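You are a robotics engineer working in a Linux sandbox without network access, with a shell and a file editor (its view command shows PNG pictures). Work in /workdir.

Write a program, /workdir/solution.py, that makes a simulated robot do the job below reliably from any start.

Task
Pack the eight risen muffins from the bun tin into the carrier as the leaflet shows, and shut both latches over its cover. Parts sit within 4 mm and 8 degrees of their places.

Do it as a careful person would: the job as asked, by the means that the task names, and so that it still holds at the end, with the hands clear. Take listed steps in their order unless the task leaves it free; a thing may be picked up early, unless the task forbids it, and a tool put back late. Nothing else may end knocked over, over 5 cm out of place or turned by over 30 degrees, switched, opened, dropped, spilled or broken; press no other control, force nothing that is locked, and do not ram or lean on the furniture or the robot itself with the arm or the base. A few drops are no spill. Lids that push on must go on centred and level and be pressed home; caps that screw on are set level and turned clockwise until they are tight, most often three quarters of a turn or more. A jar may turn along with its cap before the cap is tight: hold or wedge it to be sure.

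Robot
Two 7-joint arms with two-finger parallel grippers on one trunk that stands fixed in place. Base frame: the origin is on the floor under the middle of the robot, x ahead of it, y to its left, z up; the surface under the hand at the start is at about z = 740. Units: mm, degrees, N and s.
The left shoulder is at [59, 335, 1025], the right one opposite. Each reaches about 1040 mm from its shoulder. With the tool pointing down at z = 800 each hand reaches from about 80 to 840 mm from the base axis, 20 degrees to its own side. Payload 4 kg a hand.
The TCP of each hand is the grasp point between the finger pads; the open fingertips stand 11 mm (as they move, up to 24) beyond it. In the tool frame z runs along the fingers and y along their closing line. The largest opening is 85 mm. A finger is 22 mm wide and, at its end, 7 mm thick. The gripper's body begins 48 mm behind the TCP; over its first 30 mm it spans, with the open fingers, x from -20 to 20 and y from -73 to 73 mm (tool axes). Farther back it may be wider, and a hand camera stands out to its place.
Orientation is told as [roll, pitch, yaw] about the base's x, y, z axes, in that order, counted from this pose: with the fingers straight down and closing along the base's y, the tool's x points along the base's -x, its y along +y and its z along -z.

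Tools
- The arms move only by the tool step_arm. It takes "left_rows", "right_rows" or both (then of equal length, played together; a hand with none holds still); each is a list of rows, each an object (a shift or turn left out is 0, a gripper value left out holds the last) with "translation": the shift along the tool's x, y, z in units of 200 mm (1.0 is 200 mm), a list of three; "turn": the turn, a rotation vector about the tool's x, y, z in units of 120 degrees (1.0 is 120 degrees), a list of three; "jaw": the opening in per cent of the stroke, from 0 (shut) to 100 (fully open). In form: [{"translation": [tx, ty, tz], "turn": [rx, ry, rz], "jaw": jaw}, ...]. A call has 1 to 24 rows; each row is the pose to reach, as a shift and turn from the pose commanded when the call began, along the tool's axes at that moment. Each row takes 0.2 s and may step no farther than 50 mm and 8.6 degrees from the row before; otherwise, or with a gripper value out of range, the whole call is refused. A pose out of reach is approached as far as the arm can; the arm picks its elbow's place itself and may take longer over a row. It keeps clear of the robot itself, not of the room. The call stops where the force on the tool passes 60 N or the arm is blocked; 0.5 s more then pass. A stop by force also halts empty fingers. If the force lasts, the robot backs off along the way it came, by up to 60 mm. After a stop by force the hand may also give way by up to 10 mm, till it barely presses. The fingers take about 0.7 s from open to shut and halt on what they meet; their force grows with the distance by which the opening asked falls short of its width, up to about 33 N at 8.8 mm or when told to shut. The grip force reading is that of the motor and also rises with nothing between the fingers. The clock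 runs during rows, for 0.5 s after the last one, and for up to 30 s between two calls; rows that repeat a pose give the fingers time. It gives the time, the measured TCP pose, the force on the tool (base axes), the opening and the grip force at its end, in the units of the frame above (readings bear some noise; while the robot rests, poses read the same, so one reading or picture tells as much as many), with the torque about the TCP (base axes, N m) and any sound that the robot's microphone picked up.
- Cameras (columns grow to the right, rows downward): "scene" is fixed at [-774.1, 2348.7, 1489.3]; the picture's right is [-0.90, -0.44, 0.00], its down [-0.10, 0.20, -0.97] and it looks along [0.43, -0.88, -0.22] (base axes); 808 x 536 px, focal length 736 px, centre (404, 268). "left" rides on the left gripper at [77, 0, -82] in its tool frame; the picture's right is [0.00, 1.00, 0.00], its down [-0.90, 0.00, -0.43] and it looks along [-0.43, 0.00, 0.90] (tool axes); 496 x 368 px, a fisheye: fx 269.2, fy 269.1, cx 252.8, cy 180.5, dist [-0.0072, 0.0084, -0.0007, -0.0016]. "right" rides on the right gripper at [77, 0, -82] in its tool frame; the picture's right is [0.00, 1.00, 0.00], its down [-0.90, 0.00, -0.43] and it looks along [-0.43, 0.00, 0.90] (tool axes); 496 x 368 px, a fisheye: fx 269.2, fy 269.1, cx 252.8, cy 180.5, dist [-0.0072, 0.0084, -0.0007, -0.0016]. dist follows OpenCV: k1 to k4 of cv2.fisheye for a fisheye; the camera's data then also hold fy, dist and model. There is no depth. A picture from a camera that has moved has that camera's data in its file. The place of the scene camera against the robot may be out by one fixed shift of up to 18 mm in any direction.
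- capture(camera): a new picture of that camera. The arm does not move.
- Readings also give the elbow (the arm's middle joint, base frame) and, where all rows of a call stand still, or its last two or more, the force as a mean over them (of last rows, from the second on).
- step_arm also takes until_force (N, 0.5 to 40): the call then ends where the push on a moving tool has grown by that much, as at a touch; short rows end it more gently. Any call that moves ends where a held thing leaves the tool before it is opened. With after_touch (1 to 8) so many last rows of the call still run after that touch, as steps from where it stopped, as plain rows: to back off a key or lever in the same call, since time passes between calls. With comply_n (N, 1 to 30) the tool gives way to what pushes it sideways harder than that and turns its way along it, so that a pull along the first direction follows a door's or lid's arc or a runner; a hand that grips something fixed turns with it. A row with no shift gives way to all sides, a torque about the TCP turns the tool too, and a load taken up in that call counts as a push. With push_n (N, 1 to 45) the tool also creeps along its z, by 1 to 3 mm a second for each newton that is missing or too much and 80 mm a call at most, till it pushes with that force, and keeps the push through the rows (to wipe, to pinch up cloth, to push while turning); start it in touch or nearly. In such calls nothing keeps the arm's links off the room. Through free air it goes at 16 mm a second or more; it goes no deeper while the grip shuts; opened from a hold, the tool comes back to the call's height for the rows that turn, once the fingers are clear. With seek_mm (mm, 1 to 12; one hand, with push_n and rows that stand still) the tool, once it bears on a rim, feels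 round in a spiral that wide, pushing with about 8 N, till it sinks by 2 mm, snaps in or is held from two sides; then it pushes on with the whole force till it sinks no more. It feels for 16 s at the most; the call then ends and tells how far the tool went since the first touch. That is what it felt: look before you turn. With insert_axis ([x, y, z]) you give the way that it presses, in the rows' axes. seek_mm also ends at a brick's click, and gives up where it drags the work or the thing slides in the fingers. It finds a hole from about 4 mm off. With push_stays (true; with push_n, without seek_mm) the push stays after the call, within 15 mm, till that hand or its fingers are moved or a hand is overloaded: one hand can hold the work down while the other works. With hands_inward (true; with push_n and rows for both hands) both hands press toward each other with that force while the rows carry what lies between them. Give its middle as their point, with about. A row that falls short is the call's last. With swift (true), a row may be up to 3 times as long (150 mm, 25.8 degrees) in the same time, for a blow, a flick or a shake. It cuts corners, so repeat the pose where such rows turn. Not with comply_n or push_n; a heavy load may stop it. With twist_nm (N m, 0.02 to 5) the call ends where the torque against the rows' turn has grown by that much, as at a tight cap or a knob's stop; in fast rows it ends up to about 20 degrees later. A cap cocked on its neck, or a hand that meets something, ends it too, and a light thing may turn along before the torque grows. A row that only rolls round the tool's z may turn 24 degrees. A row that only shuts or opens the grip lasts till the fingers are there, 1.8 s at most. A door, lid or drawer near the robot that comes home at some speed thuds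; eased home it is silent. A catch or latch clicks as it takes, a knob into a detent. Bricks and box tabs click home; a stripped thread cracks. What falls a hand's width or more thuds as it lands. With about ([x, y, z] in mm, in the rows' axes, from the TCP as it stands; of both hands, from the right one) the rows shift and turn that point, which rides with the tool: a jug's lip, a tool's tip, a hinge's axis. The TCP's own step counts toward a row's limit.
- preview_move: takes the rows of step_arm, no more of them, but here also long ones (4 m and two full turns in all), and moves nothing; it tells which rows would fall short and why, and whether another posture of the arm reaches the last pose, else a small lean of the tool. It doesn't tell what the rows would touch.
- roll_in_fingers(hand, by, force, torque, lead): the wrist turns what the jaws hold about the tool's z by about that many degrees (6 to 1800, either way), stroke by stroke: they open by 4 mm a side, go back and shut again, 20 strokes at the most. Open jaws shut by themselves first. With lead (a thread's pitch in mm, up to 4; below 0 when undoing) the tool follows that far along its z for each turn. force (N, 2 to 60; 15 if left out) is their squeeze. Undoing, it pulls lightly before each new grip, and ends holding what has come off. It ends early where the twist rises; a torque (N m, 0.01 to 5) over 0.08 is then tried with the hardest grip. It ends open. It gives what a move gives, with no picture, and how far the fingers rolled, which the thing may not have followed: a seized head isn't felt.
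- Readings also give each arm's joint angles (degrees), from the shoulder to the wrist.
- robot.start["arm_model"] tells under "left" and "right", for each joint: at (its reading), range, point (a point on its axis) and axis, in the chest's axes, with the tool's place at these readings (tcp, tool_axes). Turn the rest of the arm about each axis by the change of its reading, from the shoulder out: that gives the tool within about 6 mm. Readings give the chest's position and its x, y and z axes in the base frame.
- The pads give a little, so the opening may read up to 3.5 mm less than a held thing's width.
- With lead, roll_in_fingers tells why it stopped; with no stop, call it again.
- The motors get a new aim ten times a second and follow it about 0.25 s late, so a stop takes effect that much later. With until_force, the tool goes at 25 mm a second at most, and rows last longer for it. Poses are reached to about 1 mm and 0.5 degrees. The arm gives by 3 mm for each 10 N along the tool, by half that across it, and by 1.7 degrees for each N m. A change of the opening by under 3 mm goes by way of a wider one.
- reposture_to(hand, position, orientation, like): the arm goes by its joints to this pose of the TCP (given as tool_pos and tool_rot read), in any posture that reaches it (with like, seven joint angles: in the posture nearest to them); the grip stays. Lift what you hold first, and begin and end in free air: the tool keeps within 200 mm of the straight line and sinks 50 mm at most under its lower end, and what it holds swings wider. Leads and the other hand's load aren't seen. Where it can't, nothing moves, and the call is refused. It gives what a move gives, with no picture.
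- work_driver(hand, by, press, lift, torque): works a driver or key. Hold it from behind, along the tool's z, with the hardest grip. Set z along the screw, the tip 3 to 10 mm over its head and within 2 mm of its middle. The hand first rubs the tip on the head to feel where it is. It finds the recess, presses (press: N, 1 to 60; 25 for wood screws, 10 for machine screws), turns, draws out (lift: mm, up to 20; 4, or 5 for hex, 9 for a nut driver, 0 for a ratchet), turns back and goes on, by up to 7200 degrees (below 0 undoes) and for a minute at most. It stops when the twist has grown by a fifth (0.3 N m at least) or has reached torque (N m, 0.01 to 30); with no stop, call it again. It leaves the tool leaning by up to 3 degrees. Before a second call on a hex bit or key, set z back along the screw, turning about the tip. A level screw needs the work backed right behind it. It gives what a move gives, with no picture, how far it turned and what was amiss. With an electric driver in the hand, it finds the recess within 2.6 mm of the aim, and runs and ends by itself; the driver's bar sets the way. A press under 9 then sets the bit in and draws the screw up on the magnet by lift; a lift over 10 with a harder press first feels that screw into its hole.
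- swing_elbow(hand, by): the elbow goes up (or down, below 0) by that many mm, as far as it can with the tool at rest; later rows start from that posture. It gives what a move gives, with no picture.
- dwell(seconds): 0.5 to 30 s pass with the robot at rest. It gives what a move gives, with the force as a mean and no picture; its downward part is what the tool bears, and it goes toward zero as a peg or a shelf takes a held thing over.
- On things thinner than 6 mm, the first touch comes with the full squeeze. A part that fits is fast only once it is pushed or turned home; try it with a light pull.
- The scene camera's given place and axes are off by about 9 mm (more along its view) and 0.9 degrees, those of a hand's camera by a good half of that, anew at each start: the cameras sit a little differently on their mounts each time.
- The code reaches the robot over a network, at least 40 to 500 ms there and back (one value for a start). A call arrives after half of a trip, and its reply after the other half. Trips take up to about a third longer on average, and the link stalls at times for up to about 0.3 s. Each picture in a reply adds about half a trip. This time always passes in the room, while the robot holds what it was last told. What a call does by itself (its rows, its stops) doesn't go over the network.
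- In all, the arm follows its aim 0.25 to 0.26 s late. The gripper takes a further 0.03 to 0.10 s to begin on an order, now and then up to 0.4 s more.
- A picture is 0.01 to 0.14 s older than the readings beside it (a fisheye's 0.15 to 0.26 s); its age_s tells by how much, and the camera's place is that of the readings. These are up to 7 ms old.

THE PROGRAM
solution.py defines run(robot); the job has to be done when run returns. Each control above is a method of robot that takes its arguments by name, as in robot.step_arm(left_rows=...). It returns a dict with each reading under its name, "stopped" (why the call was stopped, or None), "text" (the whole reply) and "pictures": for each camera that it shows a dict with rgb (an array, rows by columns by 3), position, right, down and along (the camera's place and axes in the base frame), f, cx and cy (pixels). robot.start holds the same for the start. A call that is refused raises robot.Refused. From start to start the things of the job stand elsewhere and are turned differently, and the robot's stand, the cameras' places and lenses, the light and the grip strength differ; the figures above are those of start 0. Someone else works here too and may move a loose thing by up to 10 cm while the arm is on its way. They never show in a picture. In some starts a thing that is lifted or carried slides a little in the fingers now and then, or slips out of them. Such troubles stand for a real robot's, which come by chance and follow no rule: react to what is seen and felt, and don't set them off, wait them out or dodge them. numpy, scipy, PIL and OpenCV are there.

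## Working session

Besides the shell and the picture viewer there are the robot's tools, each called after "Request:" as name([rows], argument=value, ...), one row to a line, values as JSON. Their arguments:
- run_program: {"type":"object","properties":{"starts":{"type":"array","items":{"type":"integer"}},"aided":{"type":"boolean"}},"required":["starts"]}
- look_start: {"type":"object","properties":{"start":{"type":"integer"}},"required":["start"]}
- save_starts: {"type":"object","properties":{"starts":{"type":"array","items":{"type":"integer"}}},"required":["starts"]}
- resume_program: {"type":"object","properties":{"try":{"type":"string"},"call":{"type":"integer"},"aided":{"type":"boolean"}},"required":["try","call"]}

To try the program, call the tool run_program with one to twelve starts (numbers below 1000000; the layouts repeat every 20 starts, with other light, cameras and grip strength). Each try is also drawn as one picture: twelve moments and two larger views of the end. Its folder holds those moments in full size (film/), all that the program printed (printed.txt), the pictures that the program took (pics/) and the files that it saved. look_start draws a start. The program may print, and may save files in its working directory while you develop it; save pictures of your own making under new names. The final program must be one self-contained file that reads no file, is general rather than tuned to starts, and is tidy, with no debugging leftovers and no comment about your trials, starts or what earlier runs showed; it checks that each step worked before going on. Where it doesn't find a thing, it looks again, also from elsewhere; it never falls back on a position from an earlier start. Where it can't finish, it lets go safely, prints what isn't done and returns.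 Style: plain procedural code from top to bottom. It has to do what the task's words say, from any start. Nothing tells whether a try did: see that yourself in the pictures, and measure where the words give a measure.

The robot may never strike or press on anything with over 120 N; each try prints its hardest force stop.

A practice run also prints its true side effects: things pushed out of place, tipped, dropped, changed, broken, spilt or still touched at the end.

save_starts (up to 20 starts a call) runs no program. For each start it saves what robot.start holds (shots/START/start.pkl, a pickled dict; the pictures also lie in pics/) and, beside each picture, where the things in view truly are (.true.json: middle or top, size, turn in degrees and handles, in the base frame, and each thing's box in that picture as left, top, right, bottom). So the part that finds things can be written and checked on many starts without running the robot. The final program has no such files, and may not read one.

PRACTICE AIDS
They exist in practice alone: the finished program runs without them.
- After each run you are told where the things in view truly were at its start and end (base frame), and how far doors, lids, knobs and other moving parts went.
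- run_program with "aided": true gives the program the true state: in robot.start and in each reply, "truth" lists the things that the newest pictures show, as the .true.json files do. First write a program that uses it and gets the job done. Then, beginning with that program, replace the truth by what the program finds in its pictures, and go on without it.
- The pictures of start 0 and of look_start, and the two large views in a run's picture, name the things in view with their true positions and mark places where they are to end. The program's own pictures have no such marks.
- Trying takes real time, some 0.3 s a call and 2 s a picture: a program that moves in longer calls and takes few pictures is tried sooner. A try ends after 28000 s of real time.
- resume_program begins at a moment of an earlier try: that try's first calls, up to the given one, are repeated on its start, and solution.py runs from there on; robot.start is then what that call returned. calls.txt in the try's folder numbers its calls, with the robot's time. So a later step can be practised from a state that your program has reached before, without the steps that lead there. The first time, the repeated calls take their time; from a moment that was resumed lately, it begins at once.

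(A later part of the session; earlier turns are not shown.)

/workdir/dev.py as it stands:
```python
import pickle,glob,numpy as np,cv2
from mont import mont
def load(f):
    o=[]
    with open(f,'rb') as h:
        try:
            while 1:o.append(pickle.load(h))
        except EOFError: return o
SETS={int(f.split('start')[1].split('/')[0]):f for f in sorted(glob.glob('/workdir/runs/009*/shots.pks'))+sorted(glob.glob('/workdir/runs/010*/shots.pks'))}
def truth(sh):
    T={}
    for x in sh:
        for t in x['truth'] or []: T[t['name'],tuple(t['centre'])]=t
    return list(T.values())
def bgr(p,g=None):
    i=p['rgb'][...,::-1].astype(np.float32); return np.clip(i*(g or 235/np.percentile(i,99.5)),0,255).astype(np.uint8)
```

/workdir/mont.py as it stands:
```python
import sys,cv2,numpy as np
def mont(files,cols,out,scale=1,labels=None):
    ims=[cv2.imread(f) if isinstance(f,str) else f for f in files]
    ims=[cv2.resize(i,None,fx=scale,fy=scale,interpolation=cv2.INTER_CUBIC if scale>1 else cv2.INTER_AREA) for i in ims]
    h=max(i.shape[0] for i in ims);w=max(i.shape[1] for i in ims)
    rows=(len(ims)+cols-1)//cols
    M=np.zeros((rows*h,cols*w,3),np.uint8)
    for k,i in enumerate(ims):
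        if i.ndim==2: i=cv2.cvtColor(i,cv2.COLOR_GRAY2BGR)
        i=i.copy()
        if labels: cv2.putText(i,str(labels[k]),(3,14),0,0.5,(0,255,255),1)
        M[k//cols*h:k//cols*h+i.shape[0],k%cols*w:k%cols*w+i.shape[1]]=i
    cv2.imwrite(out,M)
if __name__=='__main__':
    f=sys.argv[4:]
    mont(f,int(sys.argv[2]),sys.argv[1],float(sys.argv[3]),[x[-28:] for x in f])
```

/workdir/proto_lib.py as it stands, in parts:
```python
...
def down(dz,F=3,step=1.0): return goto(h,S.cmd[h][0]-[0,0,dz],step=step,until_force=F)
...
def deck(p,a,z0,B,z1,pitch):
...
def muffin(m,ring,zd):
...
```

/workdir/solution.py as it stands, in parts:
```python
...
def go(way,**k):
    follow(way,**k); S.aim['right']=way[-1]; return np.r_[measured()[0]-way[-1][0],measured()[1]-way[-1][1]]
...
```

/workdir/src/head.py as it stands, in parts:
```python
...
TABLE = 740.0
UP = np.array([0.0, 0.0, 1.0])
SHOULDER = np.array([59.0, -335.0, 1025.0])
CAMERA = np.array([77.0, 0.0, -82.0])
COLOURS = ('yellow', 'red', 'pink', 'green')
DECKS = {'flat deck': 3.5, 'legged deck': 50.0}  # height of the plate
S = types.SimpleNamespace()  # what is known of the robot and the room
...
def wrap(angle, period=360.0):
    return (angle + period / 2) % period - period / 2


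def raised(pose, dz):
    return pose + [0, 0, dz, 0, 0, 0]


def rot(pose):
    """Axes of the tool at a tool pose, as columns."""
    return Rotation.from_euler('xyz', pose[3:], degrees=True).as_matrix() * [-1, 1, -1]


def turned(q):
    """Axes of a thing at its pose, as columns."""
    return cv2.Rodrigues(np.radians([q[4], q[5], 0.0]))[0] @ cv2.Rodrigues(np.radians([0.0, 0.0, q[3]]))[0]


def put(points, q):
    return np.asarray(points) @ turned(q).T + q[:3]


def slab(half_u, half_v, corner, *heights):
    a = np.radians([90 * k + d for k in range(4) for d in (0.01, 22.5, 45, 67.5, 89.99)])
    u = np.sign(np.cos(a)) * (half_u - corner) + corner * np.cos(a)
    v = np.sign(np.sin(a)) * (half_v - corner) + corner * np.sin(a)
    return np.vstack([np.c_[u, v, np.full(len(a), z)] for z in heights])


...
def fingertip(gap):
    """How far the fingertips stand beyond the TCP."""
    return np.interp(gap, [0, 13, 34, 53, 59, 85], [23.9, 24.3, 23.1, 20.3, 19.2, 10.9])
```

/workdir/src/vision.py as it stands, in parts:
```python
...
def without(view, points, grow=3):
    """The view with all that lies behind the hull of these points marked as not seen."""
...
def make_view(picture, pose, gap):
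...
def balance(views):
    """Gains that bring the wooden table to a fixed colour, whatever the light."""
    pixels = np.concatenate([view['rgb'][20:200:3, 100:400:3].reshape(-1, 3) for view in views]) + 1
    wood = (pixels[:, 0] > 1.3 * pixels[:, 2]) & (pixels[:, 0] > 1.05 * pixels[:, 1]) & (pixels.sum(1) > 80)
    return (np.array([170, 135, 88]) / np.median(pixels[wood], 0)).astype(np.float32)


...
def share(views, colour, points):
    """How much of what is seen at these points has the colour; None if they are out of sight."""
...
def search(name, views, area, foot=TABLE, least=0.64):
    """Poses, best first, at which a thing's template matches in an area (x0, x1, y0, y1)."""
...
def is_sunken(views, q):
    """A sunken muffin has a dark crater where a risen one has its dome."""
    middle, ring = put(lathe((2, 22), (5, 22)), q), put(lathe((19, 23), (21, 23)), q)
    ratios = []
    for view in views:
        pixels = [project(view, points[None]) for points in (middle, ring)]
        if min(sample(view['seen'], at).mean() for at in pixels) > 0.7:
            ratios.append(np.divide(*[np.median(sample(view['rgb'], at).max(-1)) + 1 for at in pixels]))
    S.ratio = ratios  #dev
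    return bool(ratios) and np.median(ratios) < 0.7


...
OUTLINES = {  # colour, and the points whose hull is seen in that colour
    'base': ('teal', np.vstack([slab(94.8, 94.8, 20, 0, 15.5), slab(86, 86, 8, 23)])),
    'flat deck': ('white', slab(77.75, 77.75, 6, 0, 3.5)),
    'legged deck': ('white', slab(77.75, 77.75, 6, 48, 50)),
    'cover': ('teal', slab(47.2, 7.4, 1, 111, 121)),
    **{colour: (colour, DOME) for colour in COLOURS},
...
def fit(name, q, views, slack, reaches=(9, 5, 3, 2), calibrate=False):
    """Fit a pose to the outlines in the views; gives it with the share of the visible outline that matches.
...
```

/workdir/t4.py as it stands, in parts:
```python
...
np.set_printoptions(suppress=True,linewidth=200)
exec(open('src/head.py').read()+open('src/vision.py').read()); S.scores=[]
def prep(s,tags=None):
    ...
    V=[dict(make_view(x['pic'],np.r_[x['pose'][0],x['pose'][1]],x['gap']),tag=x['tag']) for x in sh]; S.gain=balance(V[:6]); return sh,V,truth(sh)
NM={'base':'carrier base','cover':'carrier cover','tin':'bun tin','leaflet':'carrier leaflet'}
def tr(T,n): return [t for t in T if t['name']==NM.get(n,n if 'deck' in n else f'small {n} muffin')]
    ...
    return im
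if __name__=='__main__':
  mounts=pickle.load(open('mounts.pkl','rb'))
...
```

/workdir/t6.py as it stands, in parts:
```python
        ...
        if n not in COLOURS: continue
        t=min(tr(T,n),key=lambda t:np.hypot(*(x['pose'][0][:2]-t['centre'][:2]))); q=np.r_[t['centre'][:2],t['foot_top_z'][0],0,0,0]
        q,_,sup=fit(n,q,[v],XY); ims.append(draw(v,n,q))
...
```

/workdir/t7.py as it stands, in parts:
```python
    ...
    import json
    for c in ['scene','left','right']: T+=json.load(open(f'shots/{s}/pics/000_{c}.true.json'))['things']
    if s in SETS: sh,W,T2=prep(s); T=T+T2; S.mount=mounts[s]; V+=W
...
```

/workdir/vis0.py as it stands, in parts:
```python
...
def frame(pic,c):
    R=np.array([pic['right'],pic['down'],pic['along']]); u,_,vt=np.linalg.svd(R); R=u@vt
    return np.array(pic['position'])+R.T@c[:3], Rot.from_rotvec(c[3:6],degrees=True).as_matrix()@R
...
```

```bash
cd /workdir
python - <<'E'
s=open('src/head.py').read()
s=s.replace('''def slab(half_u''','''def frame(place, axes):
    return np.block([[axes, place[:3, None]], [np.zeros(3), 1]])


def thing_pose(matrix):
    normal = matrix[:3, 2]
    tilt = np.cross(UP, normal) / np.sinc(np.arccos(min(normal[2], 1)) / np.pi)
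    level = cv2.Rodrigues(tilt)[0].T @ matrix[:3, :3]
    return np.r_[matrix[:3, 3], np.degrees([np.arctan2(level[1, 0], level[0, 0]), *tilt[:2]])]


def tool_pose(matrix, near):
    """The tool pose of a frame, its yaw counted within half a turn of a nearby pose."""
    angles = Rotation.from_matrix(matrix[:3, :3] * [-1, 1, -1]).as_euler('xyz', degrees=True)
    return np.r_[matrix[:3, 3], near[3:] + wrap(angles - near[3:])]


def around(q, distance):
    return q[0] - distance, q[0] + distance, q[1] - distance, q[1] + distance


def apart(a, b):
    return np.hypot(a[0] - b[0], a[1] - b[1])


def slab(half_u''')
open('src/head.py','w').write(s)
s=open('src/vision.py').read()
s=s.replace("slab(47.2, 7.4, 1, 111, 121)","slab(47.2, 7.4, 1, 90, 121)")
open('src/vision.py','w').write(s)
E
cat > src/motion.py <<'E'


# ---------------------------------------------------------------- reach and room

SOLIDS = {  # upright blocks: half length, half width, the radius that rounds them out, height
    'base': [(75, 75, 20, 23), (131, 22, 0, 22)], 'tin': [(114, 114, 0, 16)], 'leaflet': [(100, 212, 0, 268)],
    'flat deck': [(78, 78, 0, 12), (0, 0, 8, 32)], 'legged deck': [(78, 78, 0, 58), (0, 0, 8, 78)],
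    'cover': [(94, 94, 0, 90), (47, 8, 0, 122)],
    **dict.fromkeys(COLOURS + ('sunken',), [(0, 0, 27, 26), (0, 0, 20, 33)])}
NEAR, FAR = 272.0, 702.0  # how far the wrist can be from the shoulder


def wrist(pose):
    return pose[:3] - 309.5 * rot(pose)[:, 2] - SHOULDER


def bearing(vector):
    return np.degrees(np.arctan2(vector[1], vector[0]))


def winding(pose):
    """About where the last joint stands at this pose."""
    return 150 + pose[5] - bearing(wrist(pose))


def reachable(pose):
    return NEAR <= np.linalg.norm(wrist(pose)) <= FAR and abs(winding(pose)) < 140


def within_reach(pose):
    """The pose, shifted toward or away from the shoulder as far as the arm needs."""
    w = wrist(pose)
    out = np.hypot(w[0], w[1])
    allowed = np.clip(out, np.sqrt(max(NEAR ** 2 - w[2] ** 2, 190 ** 2)), np.sqrt(FAR ** 2 - w[2] ** 2))
    return pose + np.r_[w[:2] * (allowed / out - 1), 0, 0, 0, 0]


def hand_balls(gap):
    """The hand as balls (x, y, z, radius) in the tool frame."""
    end = fingertip(gap)
    balls = [(0, 0, -100, 42), (0, 0, -155, 45), (0, 0, -230, 48), (0, 0, -310, 55), (77, 0, -98, 22), (50, 0, -115, 25)]
    for side in (-1, 1):
        balls += [(x, side * (gap / 2 + 3.5), end - z, 3.5) for x in (-7.5, 7.5) for z in (3.5, 16, 30)]
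        balls += [(0, side * (gap / 2 + 11), end - 50, 14), (0, side * (gap / 4 + 33), -62, 20)]
    return np.array(balls, float)


def outside(a, b):
    return np.hypot(np.maximum(a, 0), np.maximum(b, 0)) + np.minimum(np.maximum(a, b), 0)


def clearance(poses, balls, things):
    """For each tool pose (rows), how far the balls stay from each of the things (columns)."""
    points = np.array([pose[:3] + balls[:, :3] @ rot(pose).T for pose in poses])
    gaps = []
    for thing in things:
        u, v, z = np.moveaxis((points - thing.q[:3]) @ turned(thing.q), -1, 0)
        if thing.name == 'leaflet':  # it leans back from its front edge
            u = u - 0.5 * z - 100
        blocks = [outside(outside(np.abs(u) - a, np.abs(v) - b) - r, z - top) for a, b, r, top in SOLIDS[thing.name]]
        gaps.append((np.min(blocks, 0) - balls[:, 3]).min(1))
    return np.array(gaps).reshape(-1, len(poses)).T


def crowding(poses, gap, things):
    """A cost for each tool pose that grows as the hand comes close to things."""
    wanted = np.array([30 if thing.name == 'leaflet' else 12 for thing in things])
    return np.sum(np.maximum(1 - clearance(poses, hand_balls(gap), things) / wanted, 0) ** 2, 1) * 4


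# ---------------------------------------------------------------- moving

def measured():
    pose = np.r_[S.reply['right_tool_pos'], S.reply['right_tool_rot']]
    return np.r_[pose[:3], S.aim[3:] + wrap(pose[3:] - S.aim[3:])]


def line(a, b, step=40.0):
    count = np.ceil(max(np.linalg.norm(b[:3] - a[:3]) / step, np.abs(b[3:] - a[3:]).sum() / 8, 1))
    return list(np.linspace(a, b, int(count) + 1)[1:])


def rows_for(start, way, **more):
    axes = rot(start)
    return [{'translation': (axes.T @ (pose - start)[:3] / 200).tolist(),
             'turn': (Rotation.from_matrix(axes.T @ rot(pose)).as_rotvec(degrees=True) / 120).tolist(), **more}
            for pose in way]


def follow(way, gap=None, **guard):
    """Take the hand through these poses; false if it was stopped or fell short."""
    jaw = {} if gap is None else {'jaw': gap / 0.85}
    while way:
        part, way = way[:21], way[21:]
        S.reply = S.robot.step_arm(right_rows=rows_for(S.aim, part, **jaw), **guard)
        S.aim = part[-1]
        if S.reply['stopped'] or 'out of reach' in S.reply['text']:
            log('stop', S.reply['stopped'] or 'out of reach', measured(), S.reply['right_joint angles'])  #dev
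            S.aim = measured()
            return False
    return True


def move(goal, gap=None, step=40.0, rest=2, **guard):
    return follow(line(S.aim, goal, step) + [goal] * rest, gap, **guard)


def set_gap(gap):
    return follow([S.aim] * 3, gap)


def lower(depth, step, force):
    """Go straight down; true if something was touched on the way."""
    start = S.aim
    if move(raised(start, -depth), step=step, rest=0, until_force=force):
        return False
    S.aim = raised(start, S.aim[2] - start[2])
    return True


def straighten(pose):
    """Bring the arm to this pose, near where it is, in an easy posture with the elbow up."""
    easy = np.array([bearing(wrist(pose)) - 30, 30, -40, 90, 20, 65, winding(pose)])
    before = np.r_[S.reply['right_joint angles'], S.reply['time_s']]  #dev
    S.reply = S.robot.reposture_to(hand='right', position=pose[:3].tolist(), orientation=wrap(pose[3:]).tolist(),
                                   like=easy.tolist())
    if S.reply['time_s'] - before[7] > 4: log('straighten', before.round(), np.r_[S.reply['right_joint angles'], S.reply['time_s']].round())  #dev
    S.aim = pose


def route(goal):
    """Up, across and down to the goal, just high enough for the hand and its load to clear everything."""
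    balls = hand_balls(S.reply['right_finger_gap'])
    if S.held:
        a, b, r, _ = SOLIDS[S.held.name][0]
        foot = np.array([(u, v, 0, 1) for u in np.linspace(-a - r, a + r, 7) for v in np.linspace(-b - r, b + r, 7)])
        balls = np.vstack([balls, foot @ S.grasp.T * [1, 1, 1, 0]])
    height = max(S.aim[2], goal[2], 0 if S.held else 905)
    while True:
        start, end = raised(S.aim, height - S.aim[2]), raised(goal, height - goal[2])
        across = [within_reach(pose) for pose in [start] + line(start, end, 33)]
        if height > 1130 or np.all(clearance(across, balls, S.things) > 14):
            break
        height += 8
    stops = [S.aim] + [within_reach(pose) for pose in line(S.aim, start, 25)] + across
    stops += [within_reach(pose) for pose in line(end, goal, 25)]
    return [pose for a, b in zip(stops, stops[1:]) for pose in line(a, b, 45)]


def travel(goal, gap=None):
    """Go to a pose over everything that stands in the way; false if the load was lost."""
    for _ in range(3):
        way = route(goal)
        arrived = follow(way + way[-1:] * (2 if S.held else 0), gap)
        if S.held and not holding():
            return False
        if not arrived:
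            move(within_reach(raised(S.aim, 40)))
        if not (arrived and S.held):
            straighten(within_reach(S.aim))
        if arrived:
            return True
    raise RuntimeError('the arm cannot get through')


def holding():
    return S.reply['right_finger_gap'] > (50.3 if S.held.name in COLOURS else 10)


def look():
    view = make_view(S.robot.capture(camera='right')['pictures']['right'], measured(), S.reply['right_finger_gap'])
    return view


def look_from(place, pitch, yaw):
    """Take a picture with the camera at about this place."""
    pose = np.array([*place, 0.0, pitch, yaw])
    pose[:3] -= rot(pose) @ CAMERA
    travel(pose, 85)
    return look()


def get_ready():
    """Park the left hand out of the way and bring the right one over the work."""
    poses = {}
    for hand, side in (('left', -1), ('right', 1)):
        pose = np.r_[S.reply[hand + '_tool_pos'], S.reply[hand + '_tool_rot']]
        heading = bearing(pose[:3] * [1, side, 1] - SHOULDER)
        pose[5] += side * 360 * round((S.reply[hand + '_joint angles'][6] - 165 + heading - side * pose[5]) / 360)
        poses[hand] = pose
    way = [poses['left']] + line(poses['left'], np.array([260, 560, 1080, 0, 0, np.clip(poses['left'][5], 90, 300)]))
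    for i in range(0, len(way) - 1, 21):
        S.reply = S.robot.step_arm(left_rows=rows_for(way[i], way[i + 1:i + 22]))
    if np.linalg.norm(S.reply['left_tool_pos'] - way[-1][:3]) > 60:
        raise RuntimeError('the left hand cannot be parked')
    S.aim = poses['right']
    move(np.array([430, -200, 1060, 0, 10, np.clip(S.aim[5], -280, -60)]), 85, rest=0)
E
cat > src/job.py <<'E'


# ---------------------------------------------------------------- keeping track of things

STEPS = [  # the leaflet's steps: part, and its place in the base (u along the latches, v across, height)
    [('flat deck', 0, 0, 3.5)],
    [('yellow', -40, 40, 6.7), ('yellow', 40, -40, 6.7), ('red', 40, 40, 6.7), ('red', -40, -40, 6.7)],
    [('legged deck', 0, 0, 6.7)],
    [('pink', -40, 40, 56.5), ('pink', 40, -40, 56.5), ('green', 40, 40, 56.5), ('green', -40, -40, 56.5)],
    [('cover', 0, 0, 16.0)]]
PERIOD = {'base': 180, 'cover': 180, **dict.fromkeys(DECKS, 90)}  # turns that leave a part looking the same
SURVEY = [((480, 110, 1170), 22, -80), ((330, 170, 1170), 22, -135), ((480, -100, 1190), 18, -170),
          ((330, -330, 1200), 18, -180), ((470, -590, 1190), 18, -215), ((350, -600, 1190), 15, -260)]
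WORKSPACE = (130, 800, -900, 480)


def add(name, q, packed=False):
    S.things.append(types.SimpleNamespace(name=name, q=q, packed=packed))
    return S.things[-1]


def known(name, packed):
    return [thing for thing in S.things if thing.name == name and thing.packed == packed]


def forget(things):
    S.things = [thing for thing in S.things if not any(thing is other for other in things)]


def base_pose():
    return known('base', True)[0].q


def within(q, thing_q, half):
    return np.abs((q[:3] - thing_q[:3]) @ turned(thing_q))[:2].max() < half


def body(thing):
    """Points whose hull holds the thing."""
    return put(np.vstack([slab(a + r, b + r, r, 0, top) for a, b, r, top in SOLIDS[thing.name][:1]]), thing.q)


def unobstructed(views, things):
    for thing in things:
        views = [without(view, body(thing)) for view in views]
    return views


def turned_like(q, name, yaw):
    """The same pose of a part, with its yaw told as near to this one as its symmetry allows."""
    return np.r_[q[:3], yaw + (wrap(q[3] - yaw, PERIOD[name]) if name in PERIOD else 0), q[4:]]


def seat(part):
    """Where a part belongs: muffins and the legged deck go by the deck they stand on."""
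    name, u, v, z = part
    below = [deck for deck in S.things if deck.name in DECKS and deck.packed and deck.name != name]
    q = base_pose()
    if below and name != 'cover':
        q = turned_like(max(below, key=lambda deck: deck.q[2]).q, 'flat deck', q[3])
    q = np.r_[q[:2], TABLE, q[3], 0, 0]
    return np.r_[put([u, v, z], q), q[3:]]


def landmark():
    """The part of the carrier that is best seen from above."""
    return (known('legged deck', True) or known('base', True))[0]


def shift_carrier(q):
    """Note that the landmark, and with it all that is packed, stands at this pose."""
    old = landmark().q
    change = frame(q, turned(q)) @ np.linalg.inv(frame(old, turned(old)))
    for thing in S.things:
        if thing.packed:
            thing.q = thing_pose(change @ frame(thing.q, turned(thing.q)))


def track_carrier(views, slack=4.0):
    """Bring the carrier's pose up to date; false if it is not where it was."""
    mark = landmark()
    above = [thing for thing in S.things if thing.packed and thing.name in COLOURS and thing.q[2] > mark.q[2]]
    q, support = fit(mark.name, mark.q, unobstructed(views, above), [slack, slack, 0, slack / 2, 0, 0], (6, 4, 2))
    log('track', mark.name, (q - mark.q)[[0, 1, 3]], support)  #dev
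    if support > 0.5:
        shift_carrier(q)
    return support > 0.5


def find_carrier(views):
    """Look for the carrier, where it was or nearby."""
    if track_carrier(views):
        return True
    mark = landmark()
    for q in search(mark.name, views, around(mark.q, 150), mark.q[2], 0.35)[:2]:
        q, support = fit(mark.name, turned_like(q, mark.name, mark.q[3]), views, [10, 10, 0, 5, 0, 0])
        log('refind', q, support)  #dev
        if support > 0.55:
            shift_carrier(q)
            return True
    return False


def standing(q):
    """The pose of a muffin outside the carrier, at the height of what it stands on."""
    in_tin = any(within(q, tin.q, 100) for tin in known('tin', False))
    return np.r_[q[:2], TABLE + (3 if in_tin else 0), 0, 0, 0]


def survey(attempt=0):
    """Look over the whole table, from other places at each attempt, and note what stands outside the carrier."""
    shift = np.array([(0, 0, 0), (90, 90, -20), (-50, -110, -40), (100, -90, 0)][attempt % 4])
    S.survey = [look_from(place + shift, pitch, yaw) for place, pitch, yaw in SURVEY]
    if S.gain is None:
        S.gain = balance(S.survey)
    note_things(S.survey)


def note_things(views):
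    carrier = [thing for thing in S.things if thing.packed]
    in_carrier = [thing for thing in S.things if carrier and within(thing.q, base_pose(), 95)]
    for name in ('leaflet', 'tin', 'flat deck', 'legged deck', 'cover'):
        if not any(thing.name == name for thing in in_carrier):
            matches = search(name, views, (480, 840, -500, 150) if name == 'leaflet' else WORKSPACE, least=0.55)
            if matches:
                forget(known(name, False))
                add(name, matches[0])
    forget([thing for thing in S.things if thing.name in COLOURS + ('sunken',)
            and not any(thing is other for other in in_carrier)])
    views = unobstructed(views, carrier)
    for colour in COLOURS:
        for q in search(colour, views, WORKSPACE):
            add('sunken' if is_sunken(views, q) else colour, standing(q))
    log('things', ' '.join('%s(%d,%d)' % (t.name[:4], *t.q[:2]) for t in S.things))  #dev


def calibrate():
    """Find the base, and from four views of it the error of the camera's mount."""
    for attempt in range(4):
        survey(attempt)
        matches = search('base', S.survey, WORKSPACE, least=0.55)
        if not matches:
            continue
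        q, views = matches[0], []
        for turn, height, offset, pitch in ((-270, 290, 0, 15), (-190, 245, 60, 0), (-110, 330, 30, 15), (-30, 240, 80, 0)):
            yaw = bearing(q[:3] - SHOULDER) + turn
            views.append(look_from(put([-offset, 0, height], np.r_[q[:3], yaw, 0, 0]), pitch, yaw))
        q, support = fit('base', q, views, [10, 10, 0, 5, 0, 0], (20, 12, 6, 3, 2, 2), calibrate=True)
        log('calibrate', q, support, S.mount)  #dev
        if support > 0.8:
            add('base', q, packed=True)
            note_things(S.survey)
            return
        S.mount = np.zeros(6)
    raise RuntimeError('the base was not found')


def overview():
    """Two views of the carrier from above, side by side, with its pose brought up to date."""
    for attempt in range(4):
        q = landmark().q
        yaw = bearing(q[:3] - SHOULDER) - 180 + (0, 50, -50, 90)[attempt]
        height = max(thing.q[2] + SOLIDS[thing.name][-1][3] for thing in S.things if within(thing.q, q, 95))
        place = np.r_[q[:2], max(height + 190, 1000) + 40 * attempt, yaw, 0, 0]
        views = [look_from(put([-30, side, 0], place), 12, yaw) for side in (-60, 60)]
        if find_carrier(views) and apart(landmark().q, q) < 25:
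            return views
    raise RuntimeError('the carrier is lost from sight')


def inspect(parts):
    """Look which of these parts sit in their places; gives those that do not."""
    views = overview()
    missing, hidden = list(parts), [thing for thing in S.things if thing.packed and thing.name in COLOURS]
    for name in dict.fromkeys(part[0] for part in parts):
        height = seat(parts[0])[2]
        forget([thing for thing in S.things if thing.name == name and within(thing.q, base_pose(), 95)])
        for q in search(name, views, around(base_pose(), 100), height, 0.5):
            if name in COLOURS:
                q, support = fit(name, q, views, [10, 10, 10, 0, 2, 2])
            else:
                q, support = fit(name, q, views, [10, 10, 10, 5, 3, 3], (16, 9, 5, 3, 2))
            if support < 0.5 or not within(q, base_pose(), 95):
                log('inspect rejects', name, q, support)  #dev
                continue
            fits = [part for part in missing if part[0] == name and sits(q, part)]
            log('inspect', name, min((turned_like(q, name, seat(p)[3]) - seat(p) for p in parts), key=lambda d: np.hypot(*d[:2])), support, bool(fits))  #dev
            add(name, np.r_[q[:2], height, q[3], 0, 0] if fits else q, packed=bool(fits))
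            missing = [part for part in missing if part not in fits]
    return missing


def sits(q, part):
    place = seat(part)
    off = turned_like(q, part[0], place[3]) - place
    return np.hypot(*off[:2]) < 3.5 and abs(off[2]) < 2.5 and abs(off[3]) < 4 and np.hypot(*off[4:]) < (
        6 if part[0] in COLOURS else 1.5)


# ---------------------------------------------------------------- picking and placing

GRIPS = {  # height of the spot that is gripped, opening to approach, opening to hold, opening to let go
    'flat deck': (24, 47, 0, 45), 'legged deck': (70, 47, 0, 45), 'cover': (117, 47, 0, 45),
    **dict.fromkeys(COLOURS, (22, 70, 48.5, 65))}


def grip_pose(name, q, pitch, yaw, floor=0.0):
    """The tool pose that grips a part standing at q, with the fingertips no lower than the floor."""
    pose = np.r_[0, 0, 0, 0, pitch, yaw]
    if name not in COLOURS:
        axes = turned(np.r_[0, 0, 0, 0, q[4:]]) @ rot(pose)
        return tool_pose(frame(put([0, 0, GRIPS[name][0]], q) - 14 * axes[:, 2], axes), pose)
    axes = rot(pose)
    pose = np.r_[put([0, 0, GRIPS[name][0]], q) - 10.3 * axes[:, 2], pose[3:]]
    lowest = pose[2] + fingertip(53) * axes[2, 2] - 11 * abs(axes[2, 0])
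    return raised(pose, max(max(floor, q[2] + 11) - lowest, 0))


def floor_at(q):
    """How low the fingertips may go beside a muffin."""
    if within(q, base_pose(), 95):
        return TABLE + 24.5
    return TABLE + (17.5 if q[2] > TABLE + 1.5 else 0)


def plan(thing, place):
    """Choose the pitch of the tool, and its yaws for picking the thing up and for setting it down."""
    name, q = thing.name, thing.q
    others = [other for other in S.things if other is not thing]
    yaws = np.arange(-375, 90, 15.0) + (q[3] % 15 if name in PERIOD else 0)
    if name == 'cover':
        yaws = yaws[np.abs(wrap(yaws - q[3], 180)) < 1]
    best = (np.inf, None)
    for pitch in range(-25, 61, 5):
        picks = [grip_pose(name, q, pitch, yaw, floor_at(q)) for yaw in yaws]
        picks = [pose for pose in picks if reachable(pose) and reachable(raised(pose, 110))]
        if not picks or abs(pitch) / 20 > best[0]:
            continue
        for pick, cost in zip(picks, crowding(picks, GRIPS[name][1], others)):
            cost += abs(pitch) / (20 if pitch > 0 else 10) + (winding(pick) / 200) ** 2
            if name in DECKS:
                cost += abs(wrap(pick[5] - q[3], 90)) / 60
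            if cost > best[0]:
                continue
            period = PERIOD.get(name, 90)
            first = (place[3] + (45 if name in COLOURS else pick[5] - q[3])) % period - 540
            ends = [grip_pose(name, place, pitch, yaw) for yaw in np.arange(first, 90, period)]
            ends = [pose for pose in ends if reachable(pose) and reachable(raised(pose, 90))]
            if not ends:
                continue
            for end, more in zip(ends, crowding([raised(pose, 15) for pose in ends], GRIPS[name][3], others)):
                total = cost + more + (winding(end) / 200) ** 2 + abs(winding(end) - winding(pick)) / 300
                if total < best[0]:
                    best = (total, (pitch, pick[5], end[5]))
    S.cost = best[0]  #dev
    if best[1] is None:
        raise RuntimeError(f'no grip reaches the {name}')
    return best[1]


def pick(thing, pitch, yaw):
    """Look at the thing closely and grip it; false if it is not there or the grip comes to nothing."""
    name, q = thing.name, thing.q
    _, opening, closed, _ = GRIPS[name]
    grip = grip_pose(name, q, pitch, yaw, floor_at(q))
    travel(raised(grip, max(110, 905 - grip[2])), 85)
    views = [look()]
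    matches = search(name, views, around(q, 20), q[2], 0.5)
    if not matches or (name in COLOURS and is_sunken(views, matches[0])):
        log('not there', name)  #dev
        return False
    turn = 0 if name in COLOURS else 5
    q, support = fit(name, turned_like(np.r_[matches[0][:4], q[4:]], name, q[3]), views, [10, 10, 0, turn, 0, 0])
    move(raised(grip_pose(name, q, pitch, yaw, floor_at(q)), 35), opening)
    views.append(look())
    close, support = fit(name, q, views, [10, 10, 10, turn, turn / 2, turn / 2], (12, 7, 4, 2))
    log('pick', name, (pitch, yaw), close - q, support)  #dev
    if support < 0.45:
        return False
    if abs(close[2] - q[2]) > 3.5 or np.hypot(*(close - q)[4:]) > 3:
        q = close
    else:
        q = fit(name, q, views, [10, 10, 0, turn, 0, 0], (3, 2))[0]
    check(name, q)  #dev
    grip = grip_pose(name, q, pitch, yaw + (q[3] - thing.q[3] if name == 'cover' else 0), floor_at(q))
    move(raised(grip, 30) + S.aim - measured(), rest=0)
    if lower(30, 4, 4):
        if measured()[2] > grip[2] + 3:
            return False
        move(raised(S.aim, 1.5), rest=0)
    set_gap(closed)
    S.held, S.picked = thing, measured()
    S.grasp = np.linalg.inv(frame(S.picked, rot(S.picked))) @ frame(q, turned(q))
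    S.grasp[1, 3] -= (S.grasp @ [0, 0, GRIPS[name][0], 1])[1]  # the fingers have centred it
    forget([thing])
    return holding()


def held_pose(pose):
    return thing_pose(frame(pose, rot(pose)) @ S.grasp)


def pose_to_seat(part, near):
    """The tool pose, turned about as the given one, that puts the held part in its place."""
    q = turned_like(seat(part), part[0], held_pose(near)[3])
    return tool_pose(frame(q, turned(q)) @ np.linalg.inv(S.grasp), near)


def measure_grasp(view):
    """See how the part lies in the fingers now, for it may have slid."""
    name, axes, q = S.held.name, rot(view['pose']), held_pose(view['pose'])
    spot = put([0, 0, GRIPS[name][0]], q)
    slack = [np.r_[axes[:, k] * size, 0, 0, 0] for k, size in enumerate((4, 0.4, 3))]
    pivots = [(axes[:, 1], 1.5)] + ([(UP, 3), (axes[:, 0], 0.5)] if name in DECKS else [])
    for axis, angle in pivots:
        slack.append(angle * np.r_[np.cross(axis, q[:3] - spot) * np.pi / 180, axis[2], axis[:2]])
    found, support = fit(name + (' in case' if name in COLOURS else ''), q, [view], np.array(slack).T, (16, 9, 5, 3, 2))
    log('grasp', (found - q)[:3] @ axes, (found - q)[3:], support)  #dev
    if support > 0.35:
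        S.grasp = np.linalg.inv(frame(view['pose'], axes)) @ frame(found, turned(found))
    S.held.q = held_pose(view['pose'])
    check(name, S.held.q)  #dev


def beside_load(view):
    """The view without what the held part hides; the cover is clear but for its handle."""
    return without(view, put(OUTLINES['cover'][1], S.held.q) if S.held.name == 'cover' else body(S.held))


def seek_carrier():
    """With a part in the hand, look for the carrier from higher up and from both sides."""
    middle, views = raised(S.aim, max(1000 - S.aim[2], 0)), []
    for side in (-1, 1):
        if not travel(middle + np.r_[rot(middle)[:, 1] * side * (230 if S.held.name in DECKS else 90), 0, 0, 0]):
            return False
        view = look()
        S.held.q = held_pose(view['pose'])
        views.append(beside_load(view))
    return find_carrier(views)


def line_up(part, goal, height):
    """Hover at this height over the part's place and correct by a picture; gives the seated tool pose as an aim."""
    view = look()
    measure_grasp(view)
    if not track_carrier([beside_load(view)], 4.0 if part[0] in COLOURS else 1.0):
        return None
    return pose_to_seat(part, goal)


def set_in(part, goal):
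    """Carry the held part to its place and lower it in; true once it is down and let go."""
    name = part[0]
    high, low = {'flat deck': (45, 27), 'legged deck': (50, 22), 'cover': (90, 18)}.get(name, (48, 14))
    for nudge in ((0, 0), (0, 0), (2, 0), (-2, 0), (0, 2), (0, -2)):
        if apart(S.aim, pose_to_seat(part, goal)) > 15:
            if not travel(raised(pose_to_seat(part, goal), high)):
                return False
        aim = None
        for height in (high, low):
            if S.aim[2] < pose_to_seat(part, goal)[2] + height - 12:
                continue
            aim = line_up(part, goal, height)
            if aim is None:
                break
            error = S.aim - measured()
            if height == high:
                move(raised(aim, S.aim[2] - aim[2]), rest=0)
                if lower(S.aim[2] - aim[2] - low, 4, 3) and holding():
                    move(raised(S.aim, 10))
                follow([S.aim] * 2)
            if not holding():
                return False
        if aim is None:
            if not seek_carrier():
                return False
            continue
        move(raised(aim, low) + error + np.r_[rot(aim)[:2, :2] @ nudge, 0, 0, 0, 0], step=2)
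        log('hover error', measured() - raised(aim, low))  #dev
        lower(low - 12, 3, 3) or lower(18, 1, 2.5)
        if not holding():
            return False
        log('touch', name, measured() - aim, S.reply['right_ft_force'])  #dev
        if measured()[2] < aim[2] + 3:
            let_go()
            return True
        move(raised(S.aim, aim[2] + low - S.aim[2]), step=5)
    return False


def let_go():
    """Ease off the push, open the fingers and draw them straight up."""
    if holding():
        move(raised(S.aim, 0.7), rest=0)
    S.held.q, S.held.packed = held_pose(measured()), False
    set_gap(GRIPS[S.held.name][3])
    S.held = None
    move(within_reach(raised(S.aim, 45)), step=15, rest=0)


def put_back():
    """Set a part that is still held down where it was picked up, and empty the hand."""
    if holding() and travel(raised(S.picked, 25)):
        lower(15, 4, 3) or lower(25, 1.5, 3)
    let_go()


def transfer(part):
    """Bring one part from where it stands to its place in the carrier; false if something went wrong."""
    name, place = part[0], seat(part)
    loose = known(name, False)
    if not loose:
        return False
    thing = min(loose, key=lambda thing: apart(thing.q, base_pose()))
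    pitch, pick_yaw, end_yaw = plan(thing, place)
    if pick(thing, pitch, pick_yaw) and set_in(part, np.r_[place[:3], 0, pitch, end_yaw]):
        S.things.append(thing)
        thing.packed = name in COLOURS
        return True
    if S.held:
        put_back()
    return False


def pack(parts):
    """Do one step of the leaflet and check it; after a mishap, look at everything anew and go on."""
    missing = parts
    for attempt in range(7):
        went_well = all(transfer(part) for part in missing)
        missing = inspect(parts)
        if not missing:
            return
        if not went_well:
            survey(attempt)
    raise RuntimeError('could not seat: ' + ', '.join(part[0] for part in missing))


# ---------------------------------------------------------------- latches

def latch_pose(side, angles, opening, floor):
    """The tool pose at which the shut fingers' inner edge bears on a latch that stands open by this angle."""
    pose, a = np.r_[0, 0, 0, angles], np.radians(opening)
    axes, outward = rot(pose), side * turned(base_pose())[:, 0]
    edge = axes @ [-11 * np.sign(axes[:, 0] @ outward), 0, 24]
    droop = edge[2] - (24 * axes[2, 2] - 11 * abs(axes[2, 0]) - 7 * abs(axes[2, 1]))
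    overlap = np.interp(opening, [20, 65], [11, min(11, TABLE + 21 - floor - droop)])
    lean = min(max(a, 0), np.radians(angles[1]))
    radius = 100.3 + 33 * np.sin(a) + 1.5 * np.cos(a) - overlap * np.tan(lean)
    return np.r_[base_pose()[:3] + radius * outward + (7 + 33 * np.cos(a) - overlap) * UP - edge, angles]


def plan_latch(side):
    """Choose how to hold the tool to push a latch shut, and how low the fingertips may go there."""
    outward = side * turned(base_pose())[:, 0]
    over_tin = any(within(base_pose()[:3] + 145 * outward, tin.q, 138) for tin in known('tin', False))
    floor, best = TABLE + (17.5 if over_tin else 4), (np.inf, None)
    for yaw in np.arange(bearing(outward) % 180 - 540, 90, 180):
        camera_inside = abs(wrap(yaw - bearing(outward))) < 90
        for angles in [(roll, pitch, yaw) for roll in range(-40, 41, 10)
                       for pitch in (range(0, 26, 5) if camera_inside else [0])]:
            poses = [latch_pose(side, angles, opening, floor) for opening in (65, 30, 0)]
            if all(reachable(pose) for pose in poses + [raised(poses[0], 60), raised(poses[2], 40)]):
                cost = crowding(poses, 0, [thing for thing in S.things if thing.name != 'base']).sum()
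                cost += (abs(angles[0]) + angles[1]) / 20 + (winding(poses[0]) / 200) ** 2
                best = min(best, (cost, angles), key=lambda choice: choice[0])
    S.cost = best[0]  #dev
    if best[1] is None:
        raise RuntimeError('a latch is out of reach')
    return best[1], floor


def latch_open(views, side):
    """An open latch shows white where a shut one leaves the table or the tin in sight."""
    points = np.array([(side * u, v, 7 + (u - 100) * 0.47) for u in range(116, 128, 2) for v in range(-15, 16, 3)])
    white = share(views, 'white', put(points, base_pose()))
    log('latch white', side, white)  #dev
    return white is None or white > 0.4


def push_latch(side):
    """Swing one latch up against the cover with the shut fingers, until it clicks."""
    angles, floor = plan_latch(side)
    log('latch', side, angles, floor)  #dev
    away = np.r_[side * turned(base_pose())[:, 0], 0, 0, 0]
    start = latch_pose(side, angles, 65, floor) + 5 * away
    travel(raised(start, 130), 0)
    if not track_carrier([look()], 2.0):
        return False
    start = latch_pose(side, angles, 65, floor) + 5 * away
    move(raised(start, 30))
    error, clicked = S.aim - measured(), False
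    move(raised(start, 30) + error, rest=0)
    if not lower(30, 4, 4) or measured()[2] < start[2] + 2.5:
        move(raised(S.aim, max(start[2] + error[2] + 1 - S.aim[2], 0)), rest=0)
        for openings in [range(65, 13, -4), [12, 10], [8], [6], [4], [2], [0], [-2]]:
            free = follow([latch_pose(side, angles, opening, floor) + error for opening in openings], until_force=6)
            clicked = 'click' in S.reply['text']
            if clicked or not free:
                log('latch end', openings[-1], clicked, S.reply['right_ft_force'])  #dev
                break
    move(S.aim + 5 * away, step=5, rest=0)
    move(within_reach(raised(S.aim, 110)), step=25, rest=0)
    return clicked


def shut_latches():
    sides = [1, -1]
    for _ in range(4):
        for side in sides:
            push_latch(side)
        views = overview()
        sides = [side for side in (1, -1) if latch_open(views, side)]
        if not sides:
            return
    raise RuntimeError('a latch does not shut')


# ---------------------------------------------------------------- the job

def run(robot):
    S.robot, S.reply = robot, robot.start
    S.mount, S.gain, S.things, S.held, S.aim = np.zeros(6), None, [], None, None
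    to_do = ['flat deck', 'lower muffins', 'legged deck', 'upper muffins', 'cover', 'latches']
    try:
        get_ready()
        calibrate()
        for parts in STEPS:
            pack(parts)
            to_do.pop(0)
        shut_latches()
        print('Done: the muffins are packed and both latches are shut.')
    except (RuntimeError, robot.Refused) as trouble:
        print(f'Stopped ({trouble}). Not done: {", ".join(to_do)}.')
    try:
        if S.held:
            put_back()
        if S.aim is not None:
            move(within_reach(raised(S.aim, max(1050 - S.aim[2], 0))), 85)
    except (RuntimeError, robot.Refused) as trouble:
        print(f'The hand could not be drawn clear ({trouble}).')
E
cat > src/devtail.py <<'E'


import pickle, traceback
np.set_printoptions(suppress=True, linewidth=250, precision=1)
S.scores = []
S.n = 0
S.truth = None
LOUD = ('stop', 'straighten', 'not there', 'refind', 'inspect rejects', 'error')
def log(*a):
    t = ' '.join('%.2f' % x if isinstance(x, float) else str(x) for x in a)
    with open('log.txt', 'a') as f: f.write('%6.1f #%d %s\n' % (S.reply['time_s'], S.n - 1, t))
NM = {'base': 'carrier base', 'cover': 'carrier cover'}
def check(name, q):
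    T = [t for t in S.truth or [] if t['name'] == NM.get(name, name if 'deck' in name else f'small {name} muffin')]
    if T:
        t = min(T, key=lambda t: apart(q, t['centre']))
        c = put([0, 0, t['size'][2] / 2], q)
        log('   truth', name, (c - t['centre']) @ rot(S.aim), wrap(q[3] - t['yaw'], PERIOD[name]) if name in PERIOD else '', 'tilt', t.get('tilt'), np.hypot(*q[4:]))
def look():
    r = S.robot.capture(camera='right'); pic = r['pictures']['right']; S.truth = r.get('truth')
    with open('shots.pks', 'ab') as f:
        pickle.dump(dict(pic=pic, pose=measured(), gap=S.reply['right_finger_gap'], truth=S.truth, mount=S.mount, gain=S.gain, things=S.things, held=S.held,
                         grasp=getattr(S, 'grasp', None), joints=S.reply['right_joint angles'], time=S.reply['time_s']), f)
    S.n += 1
    return make_view(pic, measured(), S.reply['right_finger_gap'])
_run = run
def run(robot):
    try: _run(robot)
    except Exception:
        log('error', traceback.format_exc()); print(traceback.format_exc()[-600:])
E
cat > build.sh <<'E'
cd /workdir
if [ "$1" = final ]; then cat src/head.py src/vision.py src/motion.py src/job.py | grep -v '#dev$' > solution.py
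else cat src/head.py src/vision.py src/motion.py src/job.py src/devtail.py > solution.py; fi
python -m py_compile solution.py
E
sh build.sh
cat > t8.py <<'E'
import json,sys,time
from dev import *
exec(open('solution.py').read()); log=lambda *a:None
def layout(s):
    T={}
    for c in ['scene','left','right']:
        for t in json.load(open(f'shots/{s}/pics/000_{c}.true.json'))['things']: T[(t['name'],*(round(c/8) for c in t['centre'][:2]))]=t
    L=list(T.values())
    if s in SETS: L+=truth(load(SETS[s]))
    S.things=[]; S.held=None
    for t in L:
        n=t['name']; c=np.array(t['centre'][:2],float)
        if 'latch' in n: continue
        n={'carrier base':'base','carrier cover':'cover','bun tin':'tin','carrier leaflet':'leaflet','sunken muffin':'sunken'}.get(n,n.replace('small ','').replace(' muffin',''))
        if n not in SOLIDS: continue
        y=t['yaw']
        if n=='leaflet': y+=90; c=c-96*np.array([np.cos(np.radians(y)),np.sin(np.radians(y))])
        if any(o.name==n and apart(o.q,c)<20 for o in S.things): continue
        add(n,np.r_[c,t['foot_top_z'][0],0 if n in COLOURS else y,0,0],n=='base')
if __name__=='__main__':
  for s in range(20):
    layout(s); o=''; t0=time.time()
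    for parts in STEPS:
        for part in parts:
            L=known(part[0],False)
            if not L: o+=' ?'; continue
            th=min(L,key=lambda t:apart(t.q,base_pose())); pl=seat(part)
            p,a,b=plan(th,pl); others=[t for t in S.things if t is not th]
            g=clearance([grip_pose(th.name,th.q,p,a,floor_at(th.q))],hand_balls(GRIPS[th.name][1]),others)[0]
            o+=' %s%d/%.1f'%(part[0][0],p,S.cost)+('[%s%d]'%(others[g.argmin()].name[:3],g.min()) if g.min()<(8 if others[g.argmin()].name!='tin' else 1) else '')
            th.q=pl; th.packed=True
    for side in (1,-1):
        try:
            an,fl=plan_latch(side); P=[latch_pose(side,an,k,fl) for k in (65,30,0)]; O=[t for t in S.things if t.name in('leaflet','cover')]
            o+=' L%s %d %.1f %s'%(an[:2],fl,S.cost,clearance(P,hand_balls(0),O).min(0).round())
        except RuntimeError as e: o+=' '+str(e)
    print(s,o,'%.1fs'%(time.time()-t0))
E
python t8.py
```

```text
0  f-5/0.6 y0/1.1 y0/0.0 r-10/1.1 r0/1.2 l0/0.2 p0/0.0 p10/0.5 g0/0.1 g15/0.8 c0/0.3 L(0, 0) 757 5.4 [  1. 154.] L(0, 15) 744 1.2 [  9. 169.] 4.2s
1  f0/0.2 y0/1.2 y0/0.0 r0/0.0 r0/1.0 l0/0.1 p5/0.6 p5/0.3 g0/1.0 g0/1.0 c0/0.3 L(10, 15) 744 1.7 [  8. 268.] L(-10, 15) 744 5.3 [8. 4.] 5.0s
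2  f0/0.1 y0/0.0 y20/1.6 r0/1.1 r0/0.3 l0/0.2 p0/1.0 p5/0.3 g0/1.0 g0/1.0 c0/0.1 L(0, 15) 744 1.1 [  9. 226.] L(0, 0) 757 3.7 [  1. 146.] 3.8s
3  f-5/0.7 y0/1.0 y10/0.6 r0/0.0 r0/0.0 l0/0.2 p0/1.0 p5/0.3 g0/0.0 g15/0.8 c0/0.1 L(0, 15) 744 1.2 [  9. 141.] L(0, 0) 744 3.5 [  1. 134.] 4.5s
4  f-5/0.6 y0/1.0 y0/1.0 r0/0.1 r0/1.1 l0/0.2 p10/0.5 p0/0.0 g10/1.0 g10/0.6 c0/0.1 L(0, 15) 744 1.1 [  9. 186.] L(0, 0) 757 6.6 [  1. 146.] 4.2s
5  f0/0.0 y0/1.2 y0/0.1 r0/1.1 r5/0.3 l0/0.0 p0/1.0 p25/1.5 g0/0.2 g0/1.0 c0/0.5 L(0, 15) 744 1.3 [ 9. 83.] L(0, 15) 744 1.5 [  9. 229.] 4.6s
6  f0/0.2 y0/0.1 y0/1.1 r0/1.0 r0/0.0 l0/0.2 p0/0.0 p0/1.1 g0/1.0 g0/0.0 c0/0.4 L(0, 15) 744 3.7 [9. 8.] L(20, 15) 744 2.3 [  8. 274.] 4.6s
7  f0/0.1 y-5/0.6 y0/0.1 r0/1.1 r0/0.1 l0/0.1 p0/1.2 p0/0.1 g0/1.0 g0/0.1 c0/0.1 L(0, 0) 744 3.5 [  1. 100.] L(-40, 5) 744 49.9 [-19. 326.] 4.4s
8  f0/0.2 y0/0.1 y30/1.5 r0/0.0 r0/0.2 l0/0.2 p25/1.5 p10/0.5 g0/0.0 g0/0.1 c0/0.1 L(0, 15) 744 1.1 [  9. 188.] L(0, 0) 744 3.5 [  1. 159.] 4.3s
9  f-5/0.7 y0/0.1 y10/0.5 r0/0.0 r0/1.1 l0/0.2 p5/0.3 p0/0.0 g0/1.0 g0/1.0 c0/0.1 L(0, 15) 744 1.2 [9.] L(0, 0) 757 3.5 [1.] 4.6s
10  f0/0.2 y0/0.0 y10/0.5 r5/0.3 r0/0.0 l0/0.2 p0/1.3 p20/1.0 g0/1.0 g15/0.8 c0/0.2 L(0, 0) 757 6.6 [  1. 310.] L(0, 15) 744 1.2 [  9. 272.] 4.2s
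11  f0/0.2 y0/1.1 y25/1.3 r0/1.1 r10/0.6 l0/0.2 p0/1.0 p20/1.0 g0/0.1 g10/0.5 c0/0.4 L(0, 0) 744 3.5 [  1. 239.] L(0, 15) 744 1.1 [  9. 231.] 4.4s
12  f0/0.0 y0/0.2 y0/0.1 r15/0.9 r0/0.1 l0/0.0 p0/1.1 p20/1.2 g0/1.0 g0/1.1 c0/0.2 L(0, 0) 744 3.5 [ 1. 92.] L(-20, 15) 744 2.2 [  8. 325.] 4.0s
13  f-5/0.7 y0/0.1 y0/0.1 r0/1.2 r15/0.9 l0/0.2 p0/0.0 p25/1.8 g0/1.0 g10/0.6 c0/0.4 L(0, 15) 744 1.1 [  9. 204.] L(0, 0) 744 3.5 [  1. 134.] 4.7s
14  f0/0.2 y0/1.1 y0/1.1 r0/0.0 r0/0.0 l0/0.1 p0/0.1 p10/0.6 g0/1.0 g0/1.0 c0/0.3 L(0, 15) 744 1.2 [  9. 232.] L(0, 0) 757 6.5 [  1. 249.] 4.3s
15  f0/0.2 y0/0.0 y5/0.3 r5/0.3 r0/1.1 l0/0.2 p0/0.2 p15/0.8 g0/1.0 g20/1.1 c0/0.2 L(0, 15) 744 1.2 [  9. 216.] L(0, 0) 757 3.6 [  1. 203.] 4.3s
16  f-10/1.2 y0/0.0 y0/1.0 r0/0.0 r0/0.0 l0/0.2 p0/0.0 p25/1.3 g0/0.3 g10/0.5 c0/0.4 L(10, 15) 744 1.8 [  8. 285.] L(0, 15) 744 2.2 [ 9. 18.] 3.9s
17  f0/0.1 y10/0.7 y0/1.1 r0/0.3 r0/0.0 l0/0.2 p0/0.0 p10/1.3 g0/1.0 g20/1.1 c0/0.2 L(0, 0) 744 3.5 [1.] L(0, 15) 744 1.2 [9.] 3.9s
18  f0/0.1 y0/0.1 y0/0.0 r0/1.1 r0/0.1 l0/0.1 p0/0.0 p10/0.6 g0/1.0 g0/1.0 c0/0.3 L(-40, 15) 744 16.3 [ -7. 370.] L(0, 0) 744 3.5 [  1. 107.] 5.3s
19  f0/0.2 y0/0.0 y0/1.1 r0/1.0 r0/1.1 l0/0.2 p-5/0.5 p5/0.3 g0/1.0 g0/0.0 c0/0.2 L(0, 15) 744 1.5 [ 9. 33.] L(20, 15) 744 2.3 [  8. 295.] 4.0s
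```

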